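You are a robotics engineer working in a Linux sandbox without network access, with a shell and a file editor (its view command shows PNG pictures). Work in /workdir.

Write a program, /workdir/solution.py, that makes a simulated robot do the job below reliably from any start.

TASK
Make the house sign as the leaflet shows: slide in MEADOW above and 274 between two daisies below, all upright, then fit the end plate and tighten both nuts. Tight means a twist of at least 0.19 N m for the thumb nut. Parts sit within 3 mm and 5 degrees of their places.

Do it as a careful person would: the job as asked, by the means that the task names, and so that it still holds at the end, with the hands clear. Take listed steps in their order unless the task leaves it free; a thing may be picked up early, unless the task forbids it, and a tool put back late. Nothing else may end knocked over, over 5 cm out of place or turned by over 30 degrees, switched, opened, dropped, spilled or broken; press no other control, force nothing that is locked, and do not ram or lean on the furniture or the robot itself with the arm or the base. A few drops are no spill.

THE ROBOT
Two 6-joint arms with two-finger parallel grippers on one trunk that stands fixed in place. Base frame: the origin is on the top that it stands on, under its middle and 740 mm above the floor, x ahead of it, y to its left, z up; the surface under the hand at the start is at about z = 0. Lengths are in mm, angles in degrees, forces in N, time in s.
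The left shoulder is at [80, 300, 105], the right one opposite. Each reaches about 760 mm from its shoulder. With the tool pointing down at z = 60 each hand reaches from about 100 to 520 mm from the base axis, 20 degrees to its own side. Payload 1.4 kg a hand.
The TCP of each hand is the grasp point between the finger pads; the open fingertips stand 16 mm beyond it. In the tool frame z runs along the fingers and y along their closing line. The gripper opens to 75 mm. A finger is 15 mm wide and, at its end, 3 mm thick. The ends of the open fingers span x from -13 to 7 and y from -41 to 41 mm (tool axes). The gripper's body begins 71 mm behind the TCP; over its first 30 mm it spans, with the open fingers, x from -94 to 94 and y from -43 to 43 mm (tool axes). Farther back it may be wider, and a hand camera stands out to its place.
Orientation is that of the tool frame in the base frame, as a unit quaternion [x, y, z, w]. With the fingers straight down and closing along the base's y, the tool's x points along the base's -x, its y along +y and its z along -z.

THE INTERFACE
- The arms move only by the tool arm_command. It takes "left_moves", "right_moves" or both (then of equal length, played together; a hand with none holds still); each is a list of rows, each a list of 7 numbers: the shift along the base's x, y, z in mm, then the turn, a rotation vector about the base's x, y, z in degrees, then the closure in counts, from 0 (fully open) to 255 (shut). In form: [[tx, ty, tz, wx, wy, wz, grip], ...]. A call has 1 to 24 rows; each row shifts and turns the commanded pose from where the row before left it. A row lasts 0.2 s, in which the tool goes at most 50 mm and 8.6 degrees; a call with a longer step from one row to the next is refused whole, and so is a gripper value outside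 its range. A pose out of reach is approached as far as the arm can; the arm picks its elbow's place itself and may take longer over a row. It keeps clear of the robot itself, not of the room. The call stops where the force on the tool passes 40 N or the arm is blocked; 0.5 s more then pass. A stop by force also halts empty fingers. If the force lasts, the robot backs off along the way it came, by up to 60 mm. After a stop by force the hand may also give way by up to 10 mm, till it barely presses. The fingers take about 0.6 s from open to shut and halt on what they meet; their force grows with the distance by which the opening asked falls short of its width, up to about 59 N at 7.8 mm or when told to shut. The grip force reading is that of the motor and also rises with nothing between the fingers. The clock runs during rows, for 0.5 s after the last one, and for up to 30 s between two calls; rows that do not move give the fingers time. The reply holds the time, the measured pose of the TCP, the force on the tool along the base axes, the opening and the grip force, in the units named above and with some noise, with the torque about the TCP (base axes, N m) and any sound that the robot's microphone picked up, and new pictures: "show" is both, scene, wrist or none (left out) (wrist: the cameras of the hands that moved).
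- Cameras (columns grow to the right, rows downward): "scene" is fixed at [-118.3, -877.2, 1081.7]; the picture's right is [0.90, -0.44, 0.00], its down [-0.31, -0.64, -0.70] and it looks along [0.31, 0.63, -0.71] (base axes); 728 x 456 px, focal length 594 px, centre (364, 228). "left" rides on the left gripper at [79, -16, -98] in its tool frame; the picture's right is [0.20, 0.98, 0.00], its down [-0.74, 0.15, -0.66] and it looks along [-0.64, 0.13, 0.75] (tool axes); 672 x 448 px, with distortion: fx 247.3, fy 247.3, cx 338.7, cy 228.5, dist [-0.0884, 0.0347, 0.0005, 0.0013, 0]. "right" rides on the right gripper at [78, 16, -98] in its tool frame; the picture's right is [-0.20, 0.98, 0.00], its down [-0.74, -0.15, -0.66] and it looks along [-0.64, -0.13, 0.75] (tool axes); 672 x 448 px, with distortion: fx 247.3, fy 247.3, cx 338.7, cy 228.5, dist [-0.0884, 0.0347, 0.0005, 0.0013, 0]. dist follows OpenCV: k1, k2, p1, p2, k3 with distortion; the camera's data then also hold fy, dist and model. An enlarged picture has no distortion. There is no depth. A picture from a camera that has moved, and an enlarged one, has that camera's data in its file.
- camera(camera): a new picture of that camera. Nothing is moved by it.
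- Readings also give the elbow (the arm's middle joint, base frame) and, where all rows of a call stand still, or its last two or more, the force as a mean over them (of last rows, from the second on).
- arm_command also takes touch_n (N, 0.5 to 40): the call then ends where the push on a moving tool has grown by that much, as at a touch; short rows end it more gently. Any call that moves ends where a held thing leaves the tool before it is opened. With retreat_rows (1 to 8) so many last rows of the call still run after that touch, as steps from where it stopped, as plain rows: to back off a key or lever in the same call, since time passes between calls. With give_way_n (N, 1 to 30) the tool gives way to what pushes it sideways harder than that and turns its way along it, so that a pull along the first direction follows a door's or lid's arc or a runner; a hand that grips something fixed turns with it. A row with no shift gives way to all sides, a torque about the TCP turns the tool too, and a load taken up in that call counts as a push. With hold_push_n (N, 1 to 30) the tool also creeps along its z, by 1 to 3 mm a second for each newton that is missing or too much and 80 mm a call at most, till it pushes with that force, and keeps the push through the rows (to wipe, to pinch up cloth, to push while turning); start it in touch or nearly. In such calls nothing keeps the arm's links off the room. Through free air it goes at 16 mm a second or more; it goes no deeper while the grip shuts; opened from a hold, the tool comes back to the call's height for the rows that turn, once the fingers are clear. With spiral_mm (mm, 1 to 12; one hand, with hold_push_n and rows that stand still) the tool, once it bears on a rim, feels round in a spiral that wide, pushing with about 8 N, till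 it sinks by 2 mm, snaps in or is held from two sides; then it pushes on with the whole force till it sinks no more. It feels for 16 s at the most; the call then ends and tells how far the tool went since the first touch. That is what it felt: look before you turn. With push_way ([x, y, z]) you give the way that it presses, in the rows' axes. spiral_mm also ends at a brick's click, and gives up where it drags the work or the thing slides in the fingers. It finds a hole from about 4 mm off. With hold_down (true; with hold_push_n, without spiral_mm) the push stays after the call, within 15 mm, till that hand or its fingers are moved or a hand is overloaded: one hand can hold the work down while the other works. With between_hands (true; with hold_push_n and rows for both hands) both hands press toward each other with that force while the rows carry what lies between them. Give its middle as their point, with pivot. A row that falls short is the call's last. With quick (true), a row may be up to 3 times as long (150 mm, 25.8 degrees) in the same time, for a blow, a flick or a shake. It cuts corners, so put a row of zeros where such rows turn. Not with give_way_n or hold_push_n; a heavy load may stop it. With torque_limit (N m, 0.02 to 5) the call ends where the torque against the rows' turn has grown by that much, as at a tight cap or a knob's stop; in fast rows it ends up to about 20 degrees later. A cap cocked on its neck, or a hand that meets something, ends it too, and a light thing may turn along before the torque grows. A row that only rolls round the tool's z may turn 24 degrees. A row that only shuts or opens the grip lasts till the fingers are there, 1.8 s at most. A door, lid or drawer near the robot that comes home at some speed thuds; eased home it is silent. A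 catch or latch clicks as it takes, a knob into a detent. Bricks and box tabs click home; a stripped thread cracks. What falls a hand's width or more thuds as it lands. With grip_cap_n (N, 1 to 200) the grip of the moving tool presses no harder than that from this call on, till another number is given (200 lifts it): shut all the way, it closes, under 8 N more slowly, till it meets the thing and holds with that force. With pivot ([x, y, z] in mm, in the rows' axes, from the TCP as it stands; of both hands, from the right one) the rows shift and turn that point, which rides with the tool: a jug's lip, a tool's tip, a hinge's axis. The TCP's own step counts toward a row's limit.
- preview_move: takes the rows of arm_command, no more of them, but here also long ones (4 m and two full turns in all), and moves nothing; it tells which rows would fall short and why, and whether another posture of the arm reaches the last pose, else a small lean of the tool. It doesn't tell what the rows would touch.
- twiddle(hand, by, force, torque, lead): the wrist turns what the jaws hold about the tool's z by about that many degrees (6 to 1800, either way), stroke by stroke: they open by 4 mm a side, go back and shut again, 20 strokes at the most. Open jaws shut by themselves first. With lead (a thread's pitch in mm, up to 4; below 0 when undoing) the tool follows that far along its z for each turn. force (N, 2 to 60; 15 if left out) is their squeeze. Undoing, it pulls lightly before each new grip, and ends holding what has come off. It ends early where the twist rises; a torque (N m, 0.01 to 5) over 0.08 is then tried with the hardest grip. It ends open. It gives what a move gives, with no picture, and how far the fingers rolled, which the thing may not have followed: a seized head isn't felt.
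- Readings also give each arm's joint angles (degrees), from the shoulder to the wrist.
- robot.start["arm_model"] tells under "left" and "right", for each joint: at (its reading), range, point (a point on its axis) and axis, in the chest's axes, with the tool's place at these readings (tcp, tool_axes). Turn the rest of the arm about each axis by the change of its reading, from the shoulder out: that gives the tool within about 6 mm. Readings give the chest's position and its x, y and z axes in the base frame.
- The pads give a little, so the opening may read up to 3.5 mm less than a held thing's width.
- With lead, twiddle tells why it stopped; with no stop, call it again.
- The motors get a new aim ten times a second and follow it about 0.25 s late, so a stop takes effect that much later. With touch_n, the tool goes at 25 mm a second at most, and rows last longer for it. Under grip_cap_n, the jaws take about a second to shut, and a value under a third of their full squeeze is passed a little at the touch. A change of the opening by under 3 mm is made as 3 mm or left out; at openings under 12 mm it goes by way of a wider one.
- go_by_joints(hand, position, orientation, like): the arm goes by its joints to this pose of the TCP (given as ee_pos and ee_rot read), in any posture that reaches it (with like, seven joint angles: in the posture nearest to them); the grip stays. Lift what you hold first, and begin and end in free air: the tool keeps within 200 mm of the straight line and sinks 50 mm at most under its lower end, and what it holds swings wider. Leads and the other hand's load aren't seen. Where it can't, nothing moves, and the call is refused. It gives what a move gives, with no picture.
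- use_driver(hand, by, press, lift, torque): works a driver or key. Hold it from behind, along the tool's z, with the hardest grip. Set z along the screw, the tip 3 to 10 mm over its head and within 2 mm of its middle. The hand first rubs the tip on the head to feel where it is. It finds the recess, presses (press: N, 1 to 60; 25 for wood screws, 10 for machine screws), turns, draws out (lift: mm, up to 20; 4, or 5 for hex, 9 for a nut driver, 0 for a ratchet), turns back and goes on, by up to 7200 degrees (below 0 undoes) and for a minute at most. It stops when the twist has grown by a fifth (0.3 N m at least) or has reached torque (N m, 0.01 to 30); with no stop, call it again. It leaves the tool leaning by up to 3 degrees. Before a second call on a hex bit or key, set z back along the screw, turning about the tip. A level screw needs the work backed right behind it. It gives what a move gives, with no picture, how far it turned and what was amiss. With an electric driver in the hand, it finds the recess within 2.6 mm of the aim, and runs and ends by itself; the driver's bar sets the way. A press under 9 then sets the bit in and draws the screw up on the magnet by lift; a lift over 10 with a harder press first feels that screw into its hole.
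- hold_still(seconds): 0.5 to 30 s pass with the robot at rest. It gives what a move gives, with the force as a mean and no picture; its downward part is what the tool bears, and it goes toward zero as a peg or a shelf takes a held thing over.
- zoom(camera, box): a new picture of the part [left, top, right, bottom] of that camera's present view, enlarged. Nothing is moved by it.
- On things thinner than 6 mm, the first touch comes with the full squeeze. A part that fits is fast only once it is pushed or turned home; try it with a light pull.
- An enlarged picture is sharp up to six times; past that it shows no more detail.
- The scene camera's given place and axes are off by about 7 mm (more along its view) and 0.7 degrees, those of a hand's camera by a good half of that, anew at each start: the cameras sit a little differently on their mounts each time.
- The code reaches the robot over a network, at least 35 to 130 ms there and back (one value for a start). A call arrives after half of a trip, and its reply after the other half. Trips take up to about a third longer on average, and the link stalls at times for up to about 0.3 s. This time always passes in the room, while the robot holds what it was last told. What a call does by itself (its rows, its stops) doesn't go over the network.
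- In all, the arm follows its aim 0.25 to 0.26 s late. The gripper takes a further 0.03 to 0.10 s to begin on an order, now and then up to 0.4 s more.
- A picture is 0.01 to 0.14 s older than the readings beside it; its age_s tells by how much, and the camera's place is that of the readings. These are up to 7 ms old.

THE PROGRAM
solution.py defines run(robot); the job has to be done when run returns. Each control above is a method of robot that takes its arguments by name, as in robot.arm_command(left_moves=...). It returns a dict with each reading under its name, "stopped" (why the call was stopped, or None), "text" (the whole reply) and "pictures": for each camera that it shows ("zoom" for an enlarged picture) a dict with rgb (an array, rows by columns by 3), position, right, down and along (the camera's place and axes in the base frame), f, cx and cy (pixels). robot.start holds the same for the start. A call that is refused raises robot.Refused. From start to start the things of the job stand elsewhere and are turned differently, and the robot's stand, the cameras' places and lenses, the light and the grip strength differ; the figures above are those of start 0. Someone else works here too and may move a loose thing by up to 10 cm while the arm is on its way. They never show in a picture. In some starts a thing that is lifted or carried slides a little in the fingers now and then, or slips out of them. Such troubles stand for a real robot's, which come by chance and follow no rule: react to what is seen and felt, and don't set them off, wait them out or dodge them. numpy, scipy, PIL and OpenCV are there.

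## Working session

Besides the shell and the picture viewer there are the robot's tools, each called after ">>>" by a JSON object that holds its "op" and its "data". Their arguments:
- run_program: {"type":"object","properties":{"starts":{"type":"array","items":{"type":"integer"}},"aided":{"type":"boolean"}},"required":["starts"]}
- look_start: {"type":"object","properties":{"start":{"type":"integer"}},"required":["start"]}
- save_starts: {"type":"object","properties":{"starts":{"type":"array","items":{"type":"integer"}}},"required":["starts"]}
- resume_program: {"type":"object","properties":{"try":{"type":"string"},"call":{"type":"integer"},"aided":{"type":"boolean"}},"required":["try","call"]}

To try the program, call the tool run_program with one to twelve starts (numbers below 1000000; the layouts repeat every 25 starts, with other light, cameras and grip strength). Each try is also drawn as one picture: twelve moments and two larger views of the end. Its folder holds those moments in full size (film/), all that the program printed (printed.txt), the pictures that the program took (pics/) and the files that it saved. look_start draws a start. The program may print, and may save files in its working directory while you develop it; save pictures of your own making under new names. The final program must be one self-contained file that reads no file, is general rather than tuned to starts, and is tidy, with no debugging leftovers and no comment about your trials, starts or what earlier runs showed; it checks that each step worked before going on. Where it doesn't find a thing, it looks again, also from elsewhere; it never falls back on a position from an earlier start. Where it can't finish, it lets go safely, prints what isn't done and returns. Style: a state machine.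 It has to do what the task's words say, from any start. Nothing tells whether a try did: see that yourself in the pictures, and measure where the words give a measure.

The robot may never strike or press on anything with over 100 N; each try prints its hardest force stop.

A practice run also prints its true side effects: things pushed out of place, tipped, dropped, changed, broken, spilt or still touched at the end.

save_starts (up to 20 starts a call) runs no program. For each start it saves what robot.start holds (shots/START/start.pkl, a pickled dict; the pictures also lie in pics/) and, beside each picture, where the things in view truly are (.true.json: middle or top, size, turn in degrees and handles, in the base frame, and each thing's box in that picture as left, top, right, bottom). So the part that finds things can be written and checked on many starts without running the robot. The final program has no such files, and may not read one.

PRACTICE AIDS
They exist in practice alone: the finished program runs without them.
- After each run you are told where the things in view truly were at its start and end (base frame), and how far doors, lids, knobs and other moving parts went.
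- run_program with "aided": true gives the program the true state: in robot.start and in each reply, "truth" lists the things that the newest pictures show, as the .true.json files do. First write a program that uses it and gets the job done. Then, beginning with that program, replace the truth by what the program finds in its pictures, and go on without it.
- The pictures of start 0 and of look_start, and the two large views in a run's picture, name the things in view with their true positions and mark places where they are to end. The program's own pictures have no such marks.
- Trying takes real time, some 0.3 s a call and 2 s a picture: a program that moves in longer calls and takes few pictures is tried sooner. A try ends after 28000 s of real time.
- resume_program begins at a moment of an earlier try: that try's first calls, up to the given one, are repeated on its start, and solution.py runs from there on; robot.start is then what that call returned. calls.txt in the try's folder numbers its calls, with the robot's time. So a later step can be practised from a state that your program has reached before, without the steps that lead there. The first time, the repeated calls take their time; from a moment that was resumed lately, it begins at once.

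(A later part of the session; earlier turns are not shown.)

```bash
cd /workdir; cat src/a_math.py src/b_arm.py
```

```text
"""Assemble the house sign: MEADOW above, daisy-2-7-4-daisy below, end plate, two thumb nuts.

Lengths are in mm and angles in degrees; poses are 4x4 matrices. A thing's own frame has its origin
in the middle of its underside and z upward. The job runs as a state machine (class Job).
"""
import itertools

import cv2
import numpy as np
from scipy.spatial.transform import Rotation

X, Y, Z = np.eye(3)


class Setback(Exception):
    """A step did not work; the state machine recovers and tries again."""


class Blocked(Setback):
    """An arm could not get to a pose."""


# ---------------------------------------------------------------- poses

def turn(axis, degrees):
    """Rotation about the x (0), y (1) or z (2) axis; takes arrays of angles."""
    angle = np.radians(degrees)
    T = np.tile(np.eye(4), np.shape(angle) + (1, 1))
    i, j = (axis + 1) % 3, (axis + 2) % 3
    T[..., i, i] = T[..., j, j] = np.cos(angle)
    T[..., j, i] = np.sin(angle)
    T[..., i, j] = -np.sin(angle)
    return T


def shift(x=0.0, y=0.0, z=0.0):
    offset = np.stack(np.broadcast_arrays(x, y, z), -1)
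    T = np.tile(np.eye(4), offset.shape[:-1] + (1, 1))
    T[..., :3, 3] = offset
    return T


def pose(R, position):
    T = np.eye(4)
    T[:3, :3], T[:3, 3] = R, position
    return T


def flat(x, y, yaw, z=0.0):
    return shift(x, y, z) @ turn(2, yaw)


def inv(T):
    return np.linalg.inv(T)


def apply(T, points):
    """Transform points (n, 3) by a pose or by a stack of poses."""
    points = np.asarray(points, float)
    origin = T[..., :3, 3] if T.ndim == 2 else T[..., None, :3, 3]
    return points @ np.swapaxes(T[..., :3, :3], -1, -2) + origin


def twist(x):
    return pose(Rotation.from_rotvec(x[3:], degrees=True).as_matrix(), x[:3])


def untwist(T):
    return np.r_[T[:3, 3], Rotation.from_matrix(T[:3, :3]).as_rotvec(degrees=True)]


def yaw_of(T):
    return np.degrees(np.arctan2(T[..., 1, 0], T[..., 0, 0]))


def tilt_of(T):
    return np.degrees(np.arccos(np.clip(T[..., 2, 2], -1, 1)))


def levelled(T):
    return flat(T[0, 3], T[1, 3], yaw_of(T), T[2, 3])


def wrap(degrees, period=360):
    return (degrees + period / 2) % period - period / 2


def length(v):
    return np.linalg.norm(v, axis=-1)


def apart(A, B):
    """Distance in plan between two poses."""
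    return length(A[..., :2, 3] - B[..., :2, 3])


def grid(*axes):
    return np.array(list(itertools.product(*axes)), float)


# ---------------------------------------------------------------- arms

# Joints: azimuth, shoulder, elbow, wrist pitch, wrist yaw, roll.
JOINT_AXES = (2, 1, 1, 1, 0, 2)
JOINT_OFFSETS = ((20, 0, 0), (0, 0, 264), (-60, 0, 245), (0, 0, 74.1), (0, 0, 0))
TCP_OFFSET = np.array([44, 0, 166.2])
JOINT_LOW = np.array([-125, -80, 26, -86, -80, -116.0])
JOINT_HIGH = np.array([125, 112, 172, 86.5, 80, 116.0])
JOINT_MIDDLE = np.array([0, 25, 80, 70, 0, 0.0])
LINK_MASSES = ((1, (0, 0, 132), 1.4), (2, (-55, 0, 125), 1.0), (3, (0, 0, 50), 0.45),
               (4, (0, 0, 10), 0.4), (5, (10, 0, 70), 0.8))
FRICTION = np.array([0.17, 0.35, 0.42, 0.27, 0.2, 0.2])
OPEN, TIP = 75.0, 16.0


class Arm:
    """One arm: its kinematics, what is learnt about its errors, and its moves.

    Joint vectors q are always as the motors read them. `error` holds, for each joint, a zero
    offset, a gain and a flex under gravity, and then small twists of the tool and of the foot.
    """

    ERROR_MEAN = np.r_[[0] * 6, [0] * 6, 0, 0, 0, 1.0, 0.3, 0.3, [0] * 6, 0, 0, 0, 0, -0.7, 0]
    ERROR_SPREAD = np.r_[0.6, 1.2, 1.5, 2.5, 2, 2.5, 0.4, 1.2, 1, 1.5, 1.5, 0.3, 0.01, 0.3, 0.5, 1, 1, 0.5,
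                         1.2, 1.2, 1.2, 0.3, 0.3, 0.3, 12, 3, 2, 0.3, 0.5, 0.01]

    def __init__(self, robot, name):
        self.robot, self.name = robot, name
        model = robot.start["arm_model"][name]
        self.side = 1 if name == "left" else -1
        self.axis_sign = np.sign(model["axis"][0][2])
        self.base = np.round(np.add(robot.start["chest position"], [*model["point"][0][:2], 0]))
        self.error = self.ERROR_MEAN.copy()
        self.mount = nominal_mount(self.side)
        self.drag = np.c_[np.zeros(6), FRICTION, np.zeros((6, 2))]
        self.drag_cov = np.tile(np.diag([0.35, 0.09, 0.08, 0.02]) ** 2, (6, 1, 1))
        self.closure = 0
        self.read(robot.start)
        self.command, self.in_step = self.chain(self.q)[-1], False

    # -- kinematics

    def chain(self, q):
        """Poses of the six links and of the TCP."""
        links = [shift(*self.base) @ turn(2, q[..., 0])]
        for j, offset in enumerate(JOINT_OFFSETS, 1):
            links.append(links[-1] @ shift(*offset) @ turn(JOINT_AXES[j], q[..., j]))
        return links + [links[-1] @ shift(*TCP_OFFSET)]

    def angles(self, T):
        """Joint angles of the ideal arm for TCP poses; NaN where they are out of reach."""
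        wrist = T[..., :3, 3] - T[..., :3, :3] @ TCP_OFFSET - self.base
        azimuth = np.degrees(np.arctan2(wrist[..., 1], wrist[..., 0]))
        local = turn(2, -azimuth) @ T
        yaw = -np.degrees(np.arcsin(np.clip(local[..., 1, 2], -1, 1)))
        pitch = np.arctan2(local[..., 0, 2], local[..., 2, 2])
        out = length(wrist[..., :2]) - JOINT_OFFSETS[0][0] - JOINT_OFFSETS[3][2] * np.sin(pitch)
        up = wrist[..., 2] - JOINT_OFFSETS[3][2] * np.cos(pitch)
        upper, fore = length(np.array(JOINT_OFFSETS[1:3]))
        cosine = (out ** 2 + up ** 2 - upper ** 2 - fore ** 2) / (2 * upper * fore)
        bend = np.arccos(np.where(np.abs(cosine) <= 1, cosine, np.nan))
        shoulder = np.degrees(np.arctan2(out, up) - np.arctan2(fore * np.sin(bend), upper + fore * cosine))
        elbow = np.degrees(bend + np.arctan2(-JOINT_OFFSETS[2][0], JOINT_OFFSETS[2][2]))
        pitch = np.degrees(pitch)
        roll = yaw_of(turn(0, -yaw) @ turn(1, -pitch) @ local)
        return np.stack([azimuth, shoulder, elbow, wrap(pitch - shoulder - elbow), yaw, roll], -1)

    def gravity(self, q):
        """Torque of gravity on each joint, N m."""
        links, torque = self.chain(q), np.zeros(np.shape(q))
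        for link, centre, mass in LINK_MASSES:
            point = links[link][..., :3, :3] @ centre + links[link][..., :3, 3]
            for j in range(1, link + 1):
                axis, lever = links[j][..., :3, JOINT_AXES[j]], point - links[j][..., :3, 3]
                torque[..., j] += (axis[..., 1] * lever[..., 0] - axis[..., 0] * lever[..., 1]) * mass * 9.81e-3
        return torque

    def error_terms(self, q):
        return np.stack([np.ones(np.shape(q)), np.radians(q - JOINT_MIDDLE), self.gravity(q)], -2)

    def deviation(self, q):
        return (self.error_terms(q) * self.error[:18].reshape(3, 6)).sum(-2)

    def footing(self):
        return shift(*self.base) @ twist(self.error[24:]) @ shift(*-self.base)

    def tool(self, q=None):
        """True pose of the TCP."""
        q = self.q if q is None else q
        return self.footing() @ self.chain(q + self.deviation(q))[-1] @ twist(self.error[18:24])

    def solve(self, T):
        """Joint readings at which the TCP truly has the pose T; NaN beyond the joints' limits."""
        ideal = self.angles(inv(self.footing()) @ T @ inv(twist(self.error[18:24])))
        q = ideal - self.deviation(ideal - self.deviation(ideal))
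        return np.where(((q >= JOINT_LOW) & (q <= JOINT_HIGH)).all(-1, keepdims=True), q, np.nan)

    # -- readings

    def read(self, reply):
        """Take the joint angles from a reply, refined by the finer reading of the TCP's place."""
        r, s = reply[self.name + "_joint angles"], self.axis_sign
        q = np.array([s * r[0], r[1], r[3], r[4], s * (r[5] - 90), s * r[6]])
        places = self.chain(q + np.r_[np.zeros((1, 6)), 0.01 * np.eye(6)])[-1][:, :3, 3]
        J = (places[1:] - places[0]).T / 0.01
        self.q = q + J.T @ np.linalg.solve(J @ J.T + 3 * np.eye(3), reply[self.name + "_ee_pos"] - places[0])
        self.gap = reply[self.name + "_finger_gap"]
        self.reply = reply

    # -- joint friction: how far the command has to lead a joint

    def drag_terms(self, q, heading):
        torque = self.gravity(q)
        return np.stack([np.ones(np.shape(q)), heading, torque, heading * np.abs(torque)], -1)

    def lead(self, q, heading):
        return (self.drag_terms(q, heading) * self.drag).sum(-1)

    def learn_drag(self, before, heading):
        """Kalman update from a free move that began at `before` and ended along `heading`."""
        travel = self.q - before
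        terms, lag = self.drag_terms(self.q, heading), self.angles(self.command) - self.q
        self.drag_cov[:, 0, 0] += 0.025 ** 2 + (0.0012 * length(travel)) ** 2
        self.drag_cov[:, 1, 1] += 0.008 ** 2
        for j in np.flatnonzero(np.abs(heading) == 1):
            surprise = lag[j] - terms[j] @ self.drag[j]
            if travel[j] * heading[j] > 0.04 or surprise * heading[j] > 0:
                spread = self.drag_cov[j] @ terms[j]
                gain = spread / (terms[j] @ spread + 0.14 ** 2)
                self.drag[j] += gain * np.clip(surprise, -0.6, 0.6)
                self.drag_cov[j] -= np.outer(gain, spread)

    # -- moves

    def rows(self, aims):
        """Rows that lead the commanded pose through joint aims, and the pose each one ends in."""
        rows, ends, T = [], [], self.command
        for a, b in zip([self.angles(T), *aims], aims):
            step = untwist(inv(self.chain(a)[-1]) @ self.chain(b)[-1])
            count = int(max(length(step[:3]) / 46, length(step[3:]) / 8.1)) + 1
            for goal in self.chain(np.linspace(a, b, count + 1)[1:])[-1]:
                move = np.round(goal[:3, 3] - T[:3, 3], 1)
                spin = np.round(Rotation.from_matrix(goal[:3, :3] @ T[:3, :3].T).as_rotvec(degrees=True), 1)
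                T = pose(Rotation.from_rotvec(spin, degrees=True).as_matrix() @ T[:3, :3], T[:3, 3] + move)
                rows.append([*move.tolist(), *spin.tolist(), self.closure])
                ends.append(T)
        return rows, ends

    def call(self, rows, **options):
        self.read(self.robot.arm_command(**{self.name + "_moves": rows}, **options))
        if self.reply["stopped"] or "short" in self.reply["text"]:
            self.lose_step()
            raise Blocked(f"the {self.name} arm stopped: {self.reply['stopped'] or 'a move fell short'}")

    def lose_step(self):
        """The commanded pose is no longer known exactly."""
        self.command, self.in_step = self.chain(self.q + self.lead(self.q, np.zeros(6)))[-1], False

    def regain_step(self):
        """In free air, set the commanded pose anew where it is."""
        if not self.in_step:
            position = np.round(self.command[:3, 3], 1)
            orientation = np.round(Rotation.from_matrix(self.command[:3, :3]).as_quat(), 4)
            self.read(self.robot.go_by_joints(hand=self.name, position=position.tolist(),
                                              orientation=orientation.tolist()))
            self.command, self.in_step = pose(Rotation.from_quat(orientation).as_matrix(), position), True

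    def follow(self, path, free=True):
        """Move through joint readings, leading each joint by its friction."""
        before = self.q
        steps = np.diff([before, *path], axis=0)
        headings = np.clip(steps * len(path) / 0.15, -1, 1)
        aims = np.clip(path + self.lead(path, headings), JOINT_LOW - 1, JOINT_HIGH + 1)
        rows, ends = self.rows(aims)
        for first in range(0, len(rows), 24):
            self.call(rows[first:first + 24])
            self.command = ends[first:first + 24][-1]
        if free and self.in_step:
            self.learn_drag(before, headings[-1] * (np.abs(headings[len(path) // 2:].mean(0)) == 1))

    def sweep(self, postures):
        """Joint-space path through postures, slowing toward its end."""
        path = [self.q]
        for goal in postures:
            trial = self.chain(np.linspace(path[-1], goal, 21))[-1]
            turns = Rotation.from_matrix(np.swapaxes(trial[:-1, :3, :3], 1, 2) @ trial[1:, :3, :3]).magnitude()
            pace = max(length(np.diff(trial[:, :3, 3], axis=0)).max() / 40, np.degrees(turns.max()) / 7.3)
            path += list(np.linspace(path[-1], goal, int(20 * pace) + 2)[1:])
        return np.array(path[1:-1] + [path[-1] + share * (path[-2] - path[-1]) for share in (0.4, 0.12, 0)])

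    def straight(self, goal, pace=12.0):
        """Joint readings along a straight line of the TCP, at most `pace` mm a row."""
        start = self.tool()
        way = untwist(inv(start) @ goal)
        count = max(int(max(length(way[:3]) / pace, length(way[3:]) / 5)) + 1, 3)
        path = self.solve(np.array([start @ twist(way * share) for share in np.arange(1, count + 1) / count]))
        if np.isnan(path[-1]).any():
            raise Blocked(f"a pose is beyond the {self.name} arm's reach")
        return path[~np.isnan(path[:, 0])]

    def miss(self, goal):
        """How far the TCP is from a pose: shift along the base's axes and angle."""
        T = self.tool()
        return T[:3, 3] - goal[:3, 3], length(untwist(inv(goal) @ T)[3:])

    def settle(self, goal, within=0.7, tries=5):
        """Go straight to a pose in free air, correcting until the readings agree."""
        for _ in range(tries):
            offset, angle = self.miss(goal)
            if length(offset) < within and angle < 0.5 * within:
                break
            self.follow(self.straight(goal))

    def want_gap(self, gap):
        """The fingers go to this opening with the next rows."""
        self.closure = int(round(np.clip(255 * (1 - gap / OPEN), 0, 255)))

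    def set_gap(self, gap, **options):
        self.want_gap(gap)
        self.call([[0, 0, 0, 0, 0, 0, self.closure]], **options)


def nominal_mount(side):
    """Pose of a hand camera (x right, y down, z along the view) in its tool frame."""
    return shift(78.7, -16.4 * side, -97.8) @ turn(2, 90 - 11.7 * side) @ turn(0, -41.03)


def upright(yaw, lean=0.0):
    """Tool pointing down, its camera toward -x at yaw 0, the fingers leaning away from the camera."""
    return turn(2, yaw) @ turn(1, 180 - np.asarray(lean))
```

```bash
cd /workdir; cat src/h_job.py; cat dev/tail.py
```

```text
# ---------------------------------------------------------------- the job

LOOKOUT = np.array([0, 5, 78, 86, 0, 0.0])
INWARD_VIEWS = ((-12, 0), (-25, -90), (-50, 0), (-70, 90))
OUTWARD_VIEWS = ((25, 90), (55, 0), (70, -90))
HAND_BOXES = ([0, 0, 360, 240], [312, 0, 672, 240])
SCENE_BOXES = ([0, 0, 400, 250], [328, 0, 728, 250], [0, 206, 400, 456], [328, 206, 728, 456])
NEEDED = {"frame": 1, "plate": 1, "nut": 2, "daisy": 2, **dict.fromkeys("MEADOW274", 1)}


def lookout(arm, azimuth, roll=0):
    """A high posture; its azimuth and roll count away from the other arm."""
    return LOOKOUT + arm.side * np.array([azimuth, 0, 0, 0, 0, roll])


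def note(*words):
    pass


class Job:
    """The state machine. Each state is a method that returns the next state."""

    def __init__(self, robot):
        self.robot, self.world = robot, World(robot)
        self.planner = Planner(self.world)
        self.steps, self.setbacks = leaflet_steps(), 0
        self.mark = self.grip = self.target = self.aim = None
        self.holding = False

    @property
    def step(self):
        return self.steps[0]

    def run(self, state=None):
        state = state or self.survey
        while state:
            try:
                note("--", state.__name__, self.steps and self.step.label)
                state = state()
            except (Setback, self.robot.Refused) as trouble:
                note("SETBACK", trouble)
                self.setbacks += 1
                if isinstance(trouble, Blocked) and self.aim:
                    self.planner.blocked.append(self.aim)
                state = self.recover if self.setbacks < 4 else None

    # -- moving

    def go(self, arm, posture, load=()):
        arm.regain_step()
        if np.abs(posture - arm.q).max() > 1.5:
            arm.follow(self.planner.way(arm, posture, load))

    def travel(self, arm, tool, load=()):
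        """Park the other arm and take this one to a pose in free air."""
        for other in self.world.arms:
            if other is not arm:
                self.go(other, self.planner.parks[other])
        self.aim, posture = (arm, shift(z=-TRAVEL / 2) @ tool), arm.solve(tool)
        if np.isnan(posture).any():
            raise Blocked(f"a pose is beyond the {arm.name} arm's reach")
        self.go(arm, posture, load)

    def rise(self, arm, height=TRAVEL):
        """Straight up, until the fingertips are at a height."""
        tool = arm.tool()
        lift = height - apply(tool, hand_points(arm.gap))[:, 2].min()
        path = arm.solve(shift(z=np.linspace(0, lift, 6)[1:]) @ tool)
        if lift > 3 and not np.isnan(path).all():
            arm.follow(path[~np.isnan(path[:, 0])], free=False)

    # -- looking

    def measure(self, arm, label, expected, spread=NEAR, hide=None):
        """Look closely at a thing that should be at a pose; its fit, or None."""
        half = SHAPES[label].half + 25
        view = self.world.close_up(arm, apply(expected, corners(box(-half[0], half[0], -half[1], half[1], 0, 10))))
        found = find(view, label, expected[:2, 3], half.max() + 20, spread, expected[2, 3])
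        found = [fit for fit in found + [fit_thing(view, label, expected, spread)] if fit and fit.label == label]
        note("measure", label, view, found)
        return min(found, key=lambda fit: apart(fit.pose, expected) - 5 * fit.share, default=None)

    def bay_view(self, arm):
        return self.world.close_up(arm, apply(self.world.frame.pose, corners(box(40, 170, -90, 90, 0, 60))))

    def measure_frame(self, view, hidden_by=()):
        """The frame's pose as this view shows it, with what lies in or over it masked."""
        frame, free = self.world.frame, view.free.copy()
        for label, T in hidden_by:
            view.hide(apply(inv(view.camera) @ T, corners(SHAPES[label].boxes[0] + [[-2, -2, 0], [2, 2, 0]])))
        fit = fit_thing(view, "frame", frame.pose, (5, 5, 3, 0.4, 0.4, 2))
        view.free = free
        note("frame", view, [fit], fit and untwist(inv(frame.pose) @ fit.pose))
        if not fit:
            raise Setback("the frame is not where it was")
        if not frame.matches(fit.pose, 6):
            self.world.retire(frame)
        self.world.note(fit, 6)
        self.world.calibrate(1)
        return fit.pose

    def measure_hold(self, view):
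        """Find how the thing now sits in the fingers."""
        grip, shape = self.grip, SHAPES[self.grip.label]
        expected = inv(grip.arm.mount) @ inv(grip.hold)
        closing = np.abs(grip.hold[:3, 1]) > 0.7
        spread = np.r_[np.where(closing, 0.7, 4), np.where(closing, 4, 0.7)]
        if grip.label == "nut":
            fit = fit_nut(view, expected, (2, 2, 2, 2, 2))
        else:
            fit = view.fit(expected, edge_stages(view, shape, expected, 4, 2, 1, 0.7), spread)
        note("hold", view, [fit])
        if not fit or fit.share < 0.6:
            raise Setback(f"{self.step} is not seen in the hand")
        note("slid", untwist(grip.hold @ grip.arm.mount @ fit.in_camera))
        grip.hold = inv(grip.arm.mount @ fit.in_camera)
        return fit.pose

    def scan(self, arm, postures):
        """Whole and enlarged views from postures."""
        wide, close = [], []
        for posture in postures:
            self.go(arm, posture)
            wide.append(self.world.look(arm))
            close += [self.world.look(arm, part) for part in HAND_BOXES]
        self.go(arm, self.planner.parks[arm])
        return wide, close

    def clear_air(self, arm, posture):
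        return self.world.room.intrusion(apply(arm.tool(posture), hand_points(OPEN))) < 12

    # -- states

    def survey(self):
        """Calibrate the cameras and the arms, and find all the parts and the room around them."""
        world, parks = self.world, self.planner.parks
        for arm in world.arms:
            parks[arm] = lookout(arm, arm.side * arm.q[0])
            arm.want_gap(OPEN)
            self.go(arm, parks[arm])
        wide, close = [world.look()], [world.look(box=part) for part in SCENE_BOXES]
        for arm in world.arms:
            whole, parts = self.scan(arm, [lookout(arm, *view) for view in INWARD_VIEWS])
            world.find_mount(arm, whole, parts)
            wide, close = wide + whole, close + parts
        world.take_in_tiles(close)
        world.draw_map(wide + close, ("frame",))
        for arm in world.arms:
            postures = [lookout(arm, *view) for view in OUTWARD_VIEWS]
            azimuths = [azimuth for azimuth in range(-10, 51, 10) if self.clear_air(arm, lookout(arm, azimuth))]
            parks[arm] = lookout(arm, max(azimuths)) if azimuths else parks[arm]
            whole, parts = self.scan(arm, list(itertools.takewhile(lambda q: self.clear_air(arm, q), postures)))
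            world.take_in_tiles(parts)
            wide, close = wide + whole, close + parts
        world.draw_map(wide + close, ("frame", "plate", "nut"))
        note("marks", *[f"{m.label}:{len(m.sightings)}" for m in world.marks], [parks[a][0] for a in world.arms])
        return self.choose

    def choose(self):
        """Choose the thing for the next step and the grip on it."""
        if not self.steps:
            return self.finish
        plans = [(*self.planner.choose_grip(self.step, mark), mark) for mark in self.world.all(self.step.label)]
        if not plans:
            raise Setback(f"{self.step} has not been found")
        self.grip, effort, self.mark = min(plans, key=lambda plan: plan[1])
        note("grip", self.grip.arm.name, self.grip.width, self.grip.lean, effort, self.mark.pose[:3, 3])
        if not np.isfinite(effort):
            raise Setback(f"{self.step} is out of reach")
        return self.approach

    def approach(self):
        """Hover over the thing and see that it is still there."""
        arm, mark = self.grip.arm, self.mark
        arm.want_gap(OPEN)
        self.travel(arm, above(mark.pose, TRAVEL) @ self.grip.hold)
        fit = self.measure(arm, mark.label, mark.pose)
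        if not fit or not mark.matches(fit.pose, 20):
            self.world.retire(mark)
            view = self.world.look(arm)
            for fit in find(view, mark.label, mark.pose[:2, 3], 170, NEAR):
                self.world.note(fit, 20)
            return self.choose
        mark.add(fit)
        self.world.calibrate(1)
        self.target = levelled(fit.pose)
        self.target = self.target @ turn(2, yaw_of(mark.pose) - yaw_of(mark.facing(fit.pose)))
        note("at", untwist(inv(mark.pose) @ self.target))
        return self.grasp

    def grasp(self):
        grip, arm = self.grip, self.grip.arm
        tool = self.target @ grip.hold
        arm.want_gap(grip.gap)
        arm.settle(shift(z=16) @ tool, within=1.6)
        arm.follow(arm.straight(tool, pace=6), free=False)
        note("down", *arm.miss(tool))
        if arm.miss(tool)[0][2] > 3.5:
            raise Blocked("the fingers met something on the way down")
        arm.set_gap(0)
        note("gap", arm.gap, grip.width, *arm.miss(tool))
        if not -5 < arm.gap - grip.width < 2:
            raise Setback(f"the fingers missed {self.step}")
        self.world.retire(self.mark)
        self.holding = True
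        self.rise(arm)
        return self.carry

    def carry(self):
        """Take the held thing over the frame, or over a place for a new grip."""
        grip = self.grip
        in_frame, self.target = self.planner.choose_place(self.step, grip)
        note("to", in_frame, self.target[:3, 3], yaw_of(self.target))
        load = [apply(inv(grip.hold), corners(SHAPES[grip.label].boxes[0]))]
        self.travel(grip.arm, above(self.target, TRAVEL) @ grip.hold, load)
        if not in_frame:
            return self.put_down
        return {"plate": self.lay_plate, "nut": self.start_nut}.get(grip.label, self.lay_tile)

    def release(self, by=9):
        arm = self.grip.arm
        arm.set_gap(self.grip.width + by)
        self.holding = False
        self.rise(arm)

    def put_down(self):
        grip, arm = self.grip, self.grip.arm
        self.measure_hold(self.world.close_up(arm, apply(inv(grip.hold) if False else arm.tool() @ inv(grip.hold), corners(SHAPES[grip.label].boxes[0] * 1.5))))
        arm.follow(arm.straight(shift(z=10) @ self.target @ grip.hold))
        arm.follow(arm.straight(shift(z=-1) @ self.target @ grip.hold, pace=4), free=False)
        self.world.marks.append(Mark(grip.label, arm.tool() @ inv(grip.hold)))
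        self.release()
        return self.choose

    def lay_tile(self):
        """Lay the tile between the low rails in front of its channel."""
        grip, arm = self.grip, self.grip.arm
        view = self.bay_view(arm)
        held = self.measure_hold(view)
        frame = self.measure_frame(view, [(grip.label, held)])
        tool = frame @ self.step.laid @ grip.hold
        arm.settle(shift(z=7) @ tool)
        note("over", *arm.miss(shift(z=7) @ tool))
        arm.follow(arm.straight(shift(z=-1.5) @ tool, pace=3), free=False)
        note("laid", *arm.miss(tool))
        self.release()
        return self.slide_tile

    def slide_tile(self):
        """Push the tile, and those before it, along the channel with the shut fingertips."""
        step, arm = self.step, self.grip.arm
        arm.set_gap(OPEN)
        view = self.bay_view(arm)
        fit = fit_thing(view, step.label, self.world.frame.pose @ step.laid, ASKEW)
        note("bay", view, [fit])
        frame = self.measure_frame(view, [(step.label, fit.pose)] if fit else [])
        if fit:
            note("in bay", untwist(inv(frame @ step.laid) @ fit.pose))
        lean = self.grip.lean
        pusher = Grip(arm, step.label, 90 if self.grip.hold[0, 1] < 0 else 270, lean).hold

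        def tool(rear, lift=0):
            return frame @ shift(rear + 4, step.laid[1, 3], FLOOR + 2 + lift) @ pusher
        rear = BAY_X + WIDTHS[step.label] / 2
        arm.want_gap(0)
        arm.follow(arm.straight(tool(rear + 7, 30)))
        arm.settle(tool(rear + 7, 10), within=1.5)
        arm.follow(arm.straight(tool(rear + 7), pace=5), free=False)
        end = CHANNEL_END - 4 if step.last else 88
        for stop in (rear - 14, (rear - 14 + end) / 2, end):
            arm.follow(arm.straight(tool(stop), pace=6), free=False)
            note("push", stop, frame[:3, :3].T @ arm.miss(tool(stop))[0], arm.reply[arm.name + "_wrist_force"])
        arm.follow(arm.straight(tool(end + 9, 1), pace=6), free=False)
        self.rise(arm)
        self.steps.pop(0)
        return self.choose

    def lay_plate(self):
        """Lower the end plate over both studs."""
        grip, arm = self.grip, self.grip.arm
        laid = inv(self.world.frame.pose) @ self.target
        laid = self.step.laid @ turn(2, 180 * round(yaw_of(laid) / 180))
        for _ in range(2):
            view = self.bay_view(arm)
            held = self.measure_hold(view)
            frame = self.measure_frame(view, [("plate", held)])
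            tool = frame @ laid @ grip.hold
            arm.settle(shift(z=STUD_TOP - RAIL_TOP + 3) @ tool, within=0.6)
            note("over", *arm.miss(shift(z=STUD_TOP - RAIL_TOP + 3) @ tool))
        for z in (12, -2):
            arm.follow(arm.straight(shift(z=z) @ tool, pace=3), free=False)
            note("down", z, *arm.miss(tool), arm.reply[arm.name + "_wrist_force"])
        self.release(14)
        arm.set_gap(OPEN)
        view = self.bay_view(arm)
        fit = view.fit(inv(view.camera) @ frame @ laid, edge_stages(view, SHAPES["plate"], inv(view.camera) @ frame @ laid, 3, 2, 1), ASKEW)
        note("plate", view, [fit], untwist(inv(frame @ laid) @ fit.pose))
        self.steps.pop(0)
        return self.choose

    def start_nut(self):
        grip, arm = self.grip, self.grip.arm
        plate = ("plate", self.world.frame.pose @ shift(STUD_X, 0, RAIL_TOP))
        spin = turn(2, yaw_of(inv(self.world.frame.pose) @ self.target))
        for _ in range(2):
            view = self.bay_view(arm)
            held = self.measure_hold(view)
            frame = self.measure_frame(view, [("nut", held), plate])
            tool = frame @ self.step.laid @ spin @ grip.hold
            arm.settle(shift(z=3) @ tool, within=0.6)
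            note("over", *arm.miss(shift(z=3) @ tool))
        arm.follow(arm.straight(shift(z=-5) @ tool, pace=2), free=False)
        note("down", *arm.miss(tool), arm.reply[arm.name + "_wrist_force"])
        for by in (360, 1800, 1800, 1800):
            reply = self.robot.twiddle(hand=arm.name, by=by, lead=1.0, torque=0.3)
            arm.read(reply)
            arm.lose_step()
            note("twiddle", *arm.miss(tool), arm.gap, reply["stopped"], reply["text"].split("\n")[0], reply["text"].split("\n")[-1])
            note("nut", self.world.close_up(arm, apply(tool, corners(box(-30, 30, -30, 30, 0, 30)))), [])
        self.holding = False
        arm.want_gap(36)
        self.rise(arm)
        self.steps.pop(0)
        return self.choose

    def recover(self):
        for arm in self.world.arms:
            self.rise(arm)
        if self.holding and self.grip.arm.gap > self.grip.width - 5:
            return self.carry
        self.holding = False
        return self.choose

    def finish(self):
        return None


def run(robot):
    Job(robot).run()
import sys,os,time; sys.path.insert(0,'/workdir/dev')
from harness import Tap
_log=[None,None,0]
_vinit=View.__init__
def _vi(s,picture,eye): _vinit(s,picture,eye); s.rgb=np.asarray(picture['rgb'])
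View.__init__=_vi
def note(*words):
    out=[]
    for i,w in enumerate(words):
        if isinstance(w,View):
            im=cv2.resize(w.rgb[:,:,::-1],None,fx=1.5,fy=1.5,interpolation=cv2.INTER_CUBIC)
            for f in words[i+1]:
                if f and f.detail:
                    for p,g in zip(w.pixels(apply(f.in_camera,f.detail[0][:,:3])),f.detail[2]): cv2.circle(im,tuple(int(x) for x in ((p+.5)*1.5-.5)*8),7,(0,255,0) if g else (0,0,255),-1,cv2.LINE_AA,3)
            _log[2]+=1; name=f'v{_log[2]:03d}_{words[0]}.jpg'; os.makedirs('dbg',exist_ok=True); cv2.imwrite('dbg/'+name,im); out.append(name[:4])
        elif isinstance(w,list) and all(isinstance(f,Fit) or f is None for f in w): out+=[f'{f.share:.2f}/{f.count}' if f else 'None' for f in w]
        elif isinstance(w,(float,np.floating)): out.append(f'{w:.2f}')
        else: out.append(str(w))
    if words[0]=='--': out.append(f'#{_log[1].count} {time.time()-_t0:.0f}s')
    print(*out,file=_log[0],flush=True)
_t0=time.time()
import pickle,json
class _P(pickle.Pickler):
    def persistent_id(s,o): return 'robot' if o is _log[1] else ('cls',o.__name__) if isinstance(o,type) and globals().get(o.__name__) is o and o.__module__==Job.__module__ else None
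class _U(pickle.Unpickler):
    def persistent_load(s,p): return _log[1] if p=='robot' else globals()[p[1]]
_choose=Job.choose
def choose(self):
    for a in self.world.arms: a.reply={k:v for k,v in a.reply.items() if k!='pictures'}
    if len(self.steps)<=3 or len(self.steps)==14 or DEV.get('all'):
        with open(f'state_{_log[1].count}.pkl','wb') as f: _P(f).dump(self)
    return _choose(self)
Job.choose=choose
DEV=json.load(open('/workdir/dev/cfg.json'))
def run(robot):
    np.set_printoptions(precision=1,suppress=True,linewidth=160); cv2.setNumThreads(1)
    _log[0]=open('log.txt','w'); _log[1]=robot=robot if type(robot).__name__=='Replay' else Tap(robot)
    if DEV.get('state'):
        job=_U(open('/workdir/runs/'+DEV['state'],'rb')).load(); robot.count=int(DEV['state'].split('_')[-1][:-4]); job.setbacks=0
        job.steps=leaflet_steps()[len(leaflet_steps())-len(job.steps):]; job.run(job.choose)
    else: Job(robot).run()
```

```bash
cd /workdir; cat src/c_shapes.py src/d_view.py
```

```text
# ---------------------------------------------------------------- shapes

TILE_LENGTH, TILE_THICK, BEVEL, BAND_Y, WAVE_Y = 55.0, 8.0, 0.25, 21.6, -19.5
FLOOR, RAIL_TOP, LIP_TOP, STUD_TOP = 14.0, 18.0, 26.0, 38.0
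CHANNEL_END, CHANNEL_Y = 105.0, 33.5
STUD_X, STUD_Y = 131.0, 67.5
PLATE_THICK, NUT_RADIUS, NUT_HEIGHT = 8.0, 12.3, 13.0


def segment(a, b, outward, step=4.0):
    """Edge samples as rows of point, tangent and outward direction."""
    a, b = np.array(a, float), np.array(b, float)
    count = max(2, int(length(b - a) / step))
    points = a + (np.arange(count)[:, None] + 0.5) / count * (b - a)
    return np.c_[points, np.tile(np.r_[(b - a) / length(b - a), outward], (count, 1))]


def rectangle(x0, x1, y0, y1, z, step=4.0):
    return np.vstack([segment((x, y0 + 1, z), (x, y1 - 1, z), out, step) for x, out in ((x0, -X), (x1, X))]
                     + [segment((x0 + 1, y, z), (x1 - 1, y, z), out, step) for y, out in ((y0, -Y), (y1, Y))])


def circle(x, y, z, radius, count):
    spokes = turn(2, np.arange(count) * 360 / count)
    return np.c_[(x, y, z) + radius * spokes[:, :3, 0], spokes[:, :3, 1], spokes[:, :3, 0]]


def box(x0, x1, y0, y1, z0, z1):
    return [(x0, min(y0, y1), z0), (x1, max(y0, y1), z1)]


def corners(extent):
    return grid(*np.transpose(extent))


def hidden(eye, points, boxes):
    """Which points are hidden from the eye by one of the boxes."""
    ray = (eye - points)[:, None] + 1e-9
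    a, b = (boxes[:, 0] + 0.15 - points[:, None]) / ray, (boxes[:, 1] - 0.15 - points[:, None]) / ray
    enter, leave = np.minimum(a, b).max(2), np.maximum(a, b).min(2)
    return ((leave > np.maximum(enter, 0)) & (enter < 1)).any(1)


class Shape:
    """Solid boxes, upper edges, and lower edges that show only from their own side."""

    def __init__(self, boxes, upper, lower=(), rounded=False):
        self.boxes, self.rounded = np.array(boxes, float), rounded
        self.upper, self.lower = np.vstack(upper), np.vstack([np.empty((0, 9)), *lower])
        self.half = self.boxes[:, 1, :2].max(0)

    def edges(self, eye):
        """Edge samples that can be seen from a point of the shape's frame."""
        sight = eye - self.lower[:, :3]
        found = np.vstack([self.upper, self.lower[(sight * self.lower[:, 6:]).sum(1) > 0.08 * length(sight)]])
        return found if self.rounded else found[~hidden(eye, found[:, :3], self.boxes)]

    def outline(self, eye):
        """The visible edges that have the bare table beyond them."""
        found = self.edges(eye)
        beyond = found[:, :3] + found[:, 6:]
        ground = eye + (beyond - eye) * (eye[2] / (eye[2] - beyond[:, 2]))[:, None]
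        return found[~hidden(eye, ground, self.boxes)]


def tile_shape(width):
    x, y = width / 2, TILE_LENGTH / 2
    band = segment((1 - x, BAND_Y, TILE_THICK), (x - 1, BAND_Y, TILE_THICK), Y, 2)
    return Shape([box(-x, x, -y, y, 0, TILE_THICK)], [rectangle(BEVEL - x, x - BEVEL, BEVEL - y, y - BEVEL, TILE_THICK, 1.5), band])


def plate_shape():
    holes = [circle(0, y, PLATE_THICK, 3.75, 12) for y in (-STUD_Y, STUD_Y)]
    return Shape([box(-25, 25, -78, 78, 0, PLATE_THICK), box(-7, 7, -22, 22, 0, 20)],
                 [rectangle(-25, 25, -78, 78, PLATE_THICK, 2.5), *holes], [rectangle(-25, 25, -78, 78, 0, 2.5)])


def nut_shape():
    r = NUT_RADIUS
    return Shape([box(-r, r, -r, r, 0, NUT_HEIGHT)],
                 [circle(0, 0, NUT_HEIGHT, r, 60), circle(0, 0, NUT_HEIGHT, 3, 20)], [circle(0, 0, 0, r, 40)], True)


def frame_shape():
    end = CHANNEL_END
    boxes = [box(-160, 160, -80, 80, 0, FLOOR), box(-156, -106, -78, 78, 0, LIP_TOP), box(-138, -124, -22, 22, 0, 38)]
    upper = [rectangle(-160, 160, -80, 80, FLOOR), rectangle(-156, -106, -78, 78, LIP_TOP)]
    lower = [rectangle(-160, 160, -80, 80, 2, 5)]
    for middle, lip, rail in ((0, (-8, 8), (-5, 5)), (STUD_Y, (59, 75), (62, 75)), (-STUD_Y, (-75, -59), (-75, -62))):
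        boxes += [box(-106, end, *lip, 0, LIP_TOP), box(end, 156, rail[0] + 1, rail[1] - 1, 0, RAIL_TOP)]
        if middle:
            boxes += [box(127, 135, middle - 4, middle + 4, 0, STUD_TOP), box(-138, -124, middle - 7, middle + 7, 0, 31)]
        upper.append(rectangle(-106, end, *lip, LIP_TOP, 3))
        lower.append(rectangle(end, 156, *rail, FLOOR, 2.5))
    return Shape(boxes, upper, lower)


def finger_hull(side, gap):
    """Corners of one finger in the tool frame."""
    sections = ((TIP, -3, 6.5, 3), (0, -13, 7, 5.5), (-20, -28, 7, 12), (-40, -42, 8, 20), (-60, -60, 10, 27))
    return np.array([(x, side * (gap / 2 + y), z) for z, back, front, thick in sections
                     for x in (back, front) for y in (0, thick)], float)


# Painted strokes on each tile: a width, then the points of a line.
GLYPHS = {
    "M": ((1.8, -10, 16, -10, -13), (3.5, -8, 15, -0.5, -11), (1.8, -0.5, -11, 8, 16), (3.5, 9.5, 15, 9.5, -12)),
    "E": ((4.5, -5.5, 14, -5.5, -11), (2, -11, 15.5, 9, 15.5, 9, 11), (2, -5, 2, 6, 2), (2, -11, -12.5, 10, -12.5, 10, -7)),
    "A": ((2, -12, -13, -9, -13, 0, 16), (4.5, 0.5, 14, 9, -11.5), (2, -6, -3, 5, -3)),
    "D": ((4.5, -6.5, 14, -6.5, -11), (2, -11, 15.5, 3, 15.5), (4, 4, 14, 9, 9, 10.5, 1, 9, -7, 4, -11), (2, -11, -12.5, 3, -12.5)),
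    "O": ((4, -7.5, 12, -10.5, 5, -10.5, -2, -7.5, -9), (4, 7.5, 12, 10.5, 5, 10.5, -2, 7.5, -9),
          (2, -7, 13, -3, 15.7, 3, 15.7, 7, 13), (2, -7, -10, -3, -12.7, 3, -12.7, 7, -10)),
    "W": ((3.5, -11, 15, -5, -12), (1.8, -5, -13, 0, 11), (3.5, 0.5, 10, 5.5, -12), (1.8, 5.5, -13, 11.5, 16)),
    "2": ((2, -6.5, 11, -4, 15.5, 2, 15.5), (3.7, 3, 14, 5.3, 10, 3.5, 3, -5.5, -10), (3.5, -6, -12, 7, -12)),
    "7": ((3.5, -6, 14.5, 7, 14.5), (3.2, 7.3, 13, -2.5, -12)),
    "4": ((4.5, 3.5, 14, 3.5, -11), (2, 2, 16, -8.5, -4), (3, -8, -4.5, 8, -4.5)),
    "5": ((3, -5, 14.5, 6, 14.5), (2, -6, 15, -6, 3), (3.7, -2, 3.3, 3, 2.5, 6, -2, 6, -7, 3.5, -11), (2, 3, -12, -1, -13, -7, -11.5)),
    "daisy": ((25, 0, 1.7, 0, 1.7),),
}
WIDTHS = {label: 35.0 if label in "MEADOW" else 42.0 for label in GLYPHS}
SHAPES = {"frame": frame_shape(), "plate": plate_shape(), "nut": nut_shape(),
          **{label: tile_shape(width) for label, width in WIDTHS.items()}}


# ---------------------------------------------------------------- pictures

WARMTH = np.array([0, 1, 0], np.float32)
BRIGHTNESS = np.array([1, 0, 0], np.float32)


class View:
    """One picture with its camera. `colour` holds log brightness, warmth (red over blue) and greenness."""

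    def __init__(self, picture, eye):
        rgb = np.asarray(picture["rgb"], np.float32)
        self.focal = np.array([picture["f"], picture.get("fy", picture["f"])])
        self.centre = np.array([picture["cx"], picture["cy"]]) - 0.5
        self.distortion = np.array(picture.get("dist", [0] * 5), float)
        self.size = np.array(rgb.shape[1::-1])
        self.eye = eye
        log = np.log(rgb + 12)
        self.colour = np.dstack([log.mean(2), log[..., 0] - log[..., 2], log[..., 1] - log[..., ::2].mean(2)])
        self.plain = rgb / (1.7 * rgb.mean())
        self.free = np.ones(rgb.shape[:2], np.uint8)
        self.blurs = {}

    @property
    def camera(self):
        return self.eye.camera()

    def scale(self, place):
        """Pixels a mm at a place in the camera's frame."""
        return self.focal[0] / length(place[:3, 3])

    def blurred(self, pixels):
        step = round(2.5 * np.log(max(pixels, 0.4)))
        if step not in self.blurs:
            self.blurs[step] = cv2.GaussianBlur(self.colour, (0, 0), np.exp(step / 2.5))
        return self.blurs[step]

    def pixels(self, points):
        """Pixels of points given in the camera's frame."""
        depth = np.maximum(points[..., 2], 1e-3)
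        x, y = points[..., 0] / depth, points[..., 1] / depth
        r = np.minimum(x * x + y * y, 4)
        k1, k2, p1, p2, k3 = self.distortion
        gain = 1 + r * (k1 + r * (k2 + r * k3))
        return np.stack([x * gain + 2 * p1 * x * y + p2 * (r + 2 * x * x),
                         y * gain + p1 * (r + 2 * y * y) + 2 * p2 * x * y], -1) * self.focal + self.centre

    @staticmethod
    def sample(image, uv, method=cv2.INTER_LINEAR, border=cv2.BORDER_REPLICATE):
        places = np.clip(uv, -10, 4000).astype(np.float32).reshape(uv.shape[0], -1, 2)
        return cv2.remap(image, places, None, method, borderMode=border).reshape(uv.shape[:-1] + image.shape[2:])

    def shows(self, uv):
        return self.sample(self.free, uv, cv2.INTER_NEAREST, cv2.BORDER_CONSTANT) > 0

    def hide(self, points):
        """Mask the hull of points given in the camera's frame."""
        points = points[points[:, 2] > 5]
        if len(points) > 2:
            hull = cv2.convexHull(np.clip(self.pixels(points), -9000, 9000).astype(np.int32))
            cv2.fillConvexPoly(self.free, hull, 0)

    def plan(self, in_camera, xs, ys):
        """Colours on a grid in the plane z = 0 of a frame (rows along x), and where they are seen."""
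        points = in_camera[:3, 3] + xs[:, None, None] * in_camera[:3, 0] + ys[None, :, None] * in_camera[:3, 1]
        uv = self.pixels(points)
        coarse = self.focal[0] * (xs[1] - xs[0]) / max(np.median(length(points)), 50)
        return self.sample(self.blurred(0.4 * coarse), uv), self.shows(uv) & (points[..., 2] > 10)

    def edge_normals(self, in_camera, edges):
        points = apply(in_camera, edges[:, :3])
        uv = self.pixels(points)
        along, outward = (self.pixels(points + 0.2 * edges[:, k:k + 3] @ in_camera[:3, :3].T) - uv for k in (3, 6))
        normals = along[:, ::-1] * (-1, 1) / (length(along)[:, None] + 1e-9)
        return uv, normals * np.where((outward * normals).sum(1) < 0, -1, 1)[:, None]

    def nearest_edges(self, uv, normals, reach, rising):
        """Offset and strength of the likeliest edge along each normal.

        `rising` names the colour that grows outward; with None any contrast counts."""
        steps = np.arange(-reach - 1.5, reach + 1.6, 0.5)
        across = np.array([-1.5, 0, 1.5])[:, None] * (normals[:, ::-1] * (-1, 1))[:, None, None]
        places = (uv[:, None] + steps[:, None] * normals[:, None])[:, :, None] + across
        profile = self.sample(self.plain if rising is None else self.colour, places).mean(2)
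        slope = profile[:, 3:] - profile[:, :-3]
        slope = length(slope) if rising is None else slope @ rising
        seen = self.shows(places[:, :, 1])
        seen, steps = seen[:, 5:] & seen[:, :-5], steps[2:-3] + 0.25
        before, here, after = slope[:, :-2], slope[:, 1:-1], slope[:, 2:]
        merit = np.sqrt(np.maximum(here, 0)) * np.exp(-(steps / reach) ** 2) * ((here >= after) & (here > before) & seen)
        at = np.arange(len(uv)), merit.argmax(1)
        vertex = 0.25 * (after[at] - before[at]) / np.maximum(2 * here[at] - before[at] - after[at], 1e-6)
        found = merit[at] > 0
        return np.where(found, steps[at[1]] + vertex, 0), np.where(found, here[at], 0)

    def fit(self, expected, stages, spread, start=None):
        """Pose of a shape in the camera's frame, from its edges.

        Each stage is (edges seen from a point, reach in pixels, rising colour); `spread` tells how far
        the pose may differ from the expected one along and about each of its own axes."""
        T, prior = expected if start is None else start, np.diag(1 / np.square(spread, dtype=float))
        for edges_from, reach, rising in stages:
            edges = edges_from(inv(T)[:3, 3])
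            uv, normals = self.edge_normals(T, edges) if len(edges) else (np.zeros((1, 2)) - 9, None)
            seen = self.shows(uv[:, None])[:, 0]
            if seen.sum() < 15:
                return Fit(self.eye, T)
            edges, uv, normals = edges[seen], uv[seen], normals[seen]
            offsets, strength = self.nearest_edges(uv, normals, reach, rising)
            goals = uv + offsets[:, None] * normals
            for scale in np.maximum(reach / np.array([1, 2, 4, 4]), 0.5):
                points = apply(T, edges[:, :3])
                uv = self.pixels(points)
                errors = ((goals - uv) * normals).sum(1)
                slopes = np.stack([((self.pixels(points + 0.1 * T[:3, k]) - uv) * normals).sum(1) * 10
                                   for k in range(3)], 1)
                J = np.c_[slopes, np.radians(np.cross(edges[:, :3], slopes))]
                weights = np.clip((strength - 0.02) / 0.08, 0, 1) / (2 * scale * (1 + (errors / scale) ** 2)) ** 2
                information = J.T @ (J * weights[:, None])
                pull = J.T @ (weights * errors) - prior @ untwist(inv(expected) @ T)
                T = T @ twist(np.linalg.solve(information + prior, pull))
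        good = (np.abs(errors) < 1 + 0.2 * self.focal[0] / T[2, 3]) & (strength > 0.04)
        return Fit(self.eye, T, information, good.mean(), good.sum(), (edges, errors, good))


class Fit:
    """A measured pose in a camera's frame, with the share and number of edge samples that bear it out."""

    def __init__(self, eye, in_camera, information=None, share=0.0, count=0, detail=None):
        self.eye, self.in_camera, self.information = eye, in_camera, information
        self.share, self.count, self.label = share, count, None
        self.detail = detail

    @property
    def pose(self):
        return self.eye.camera() @ self.in_camera

    def named(self, label, sound):
        self.label = label
        return self if sound else None
```

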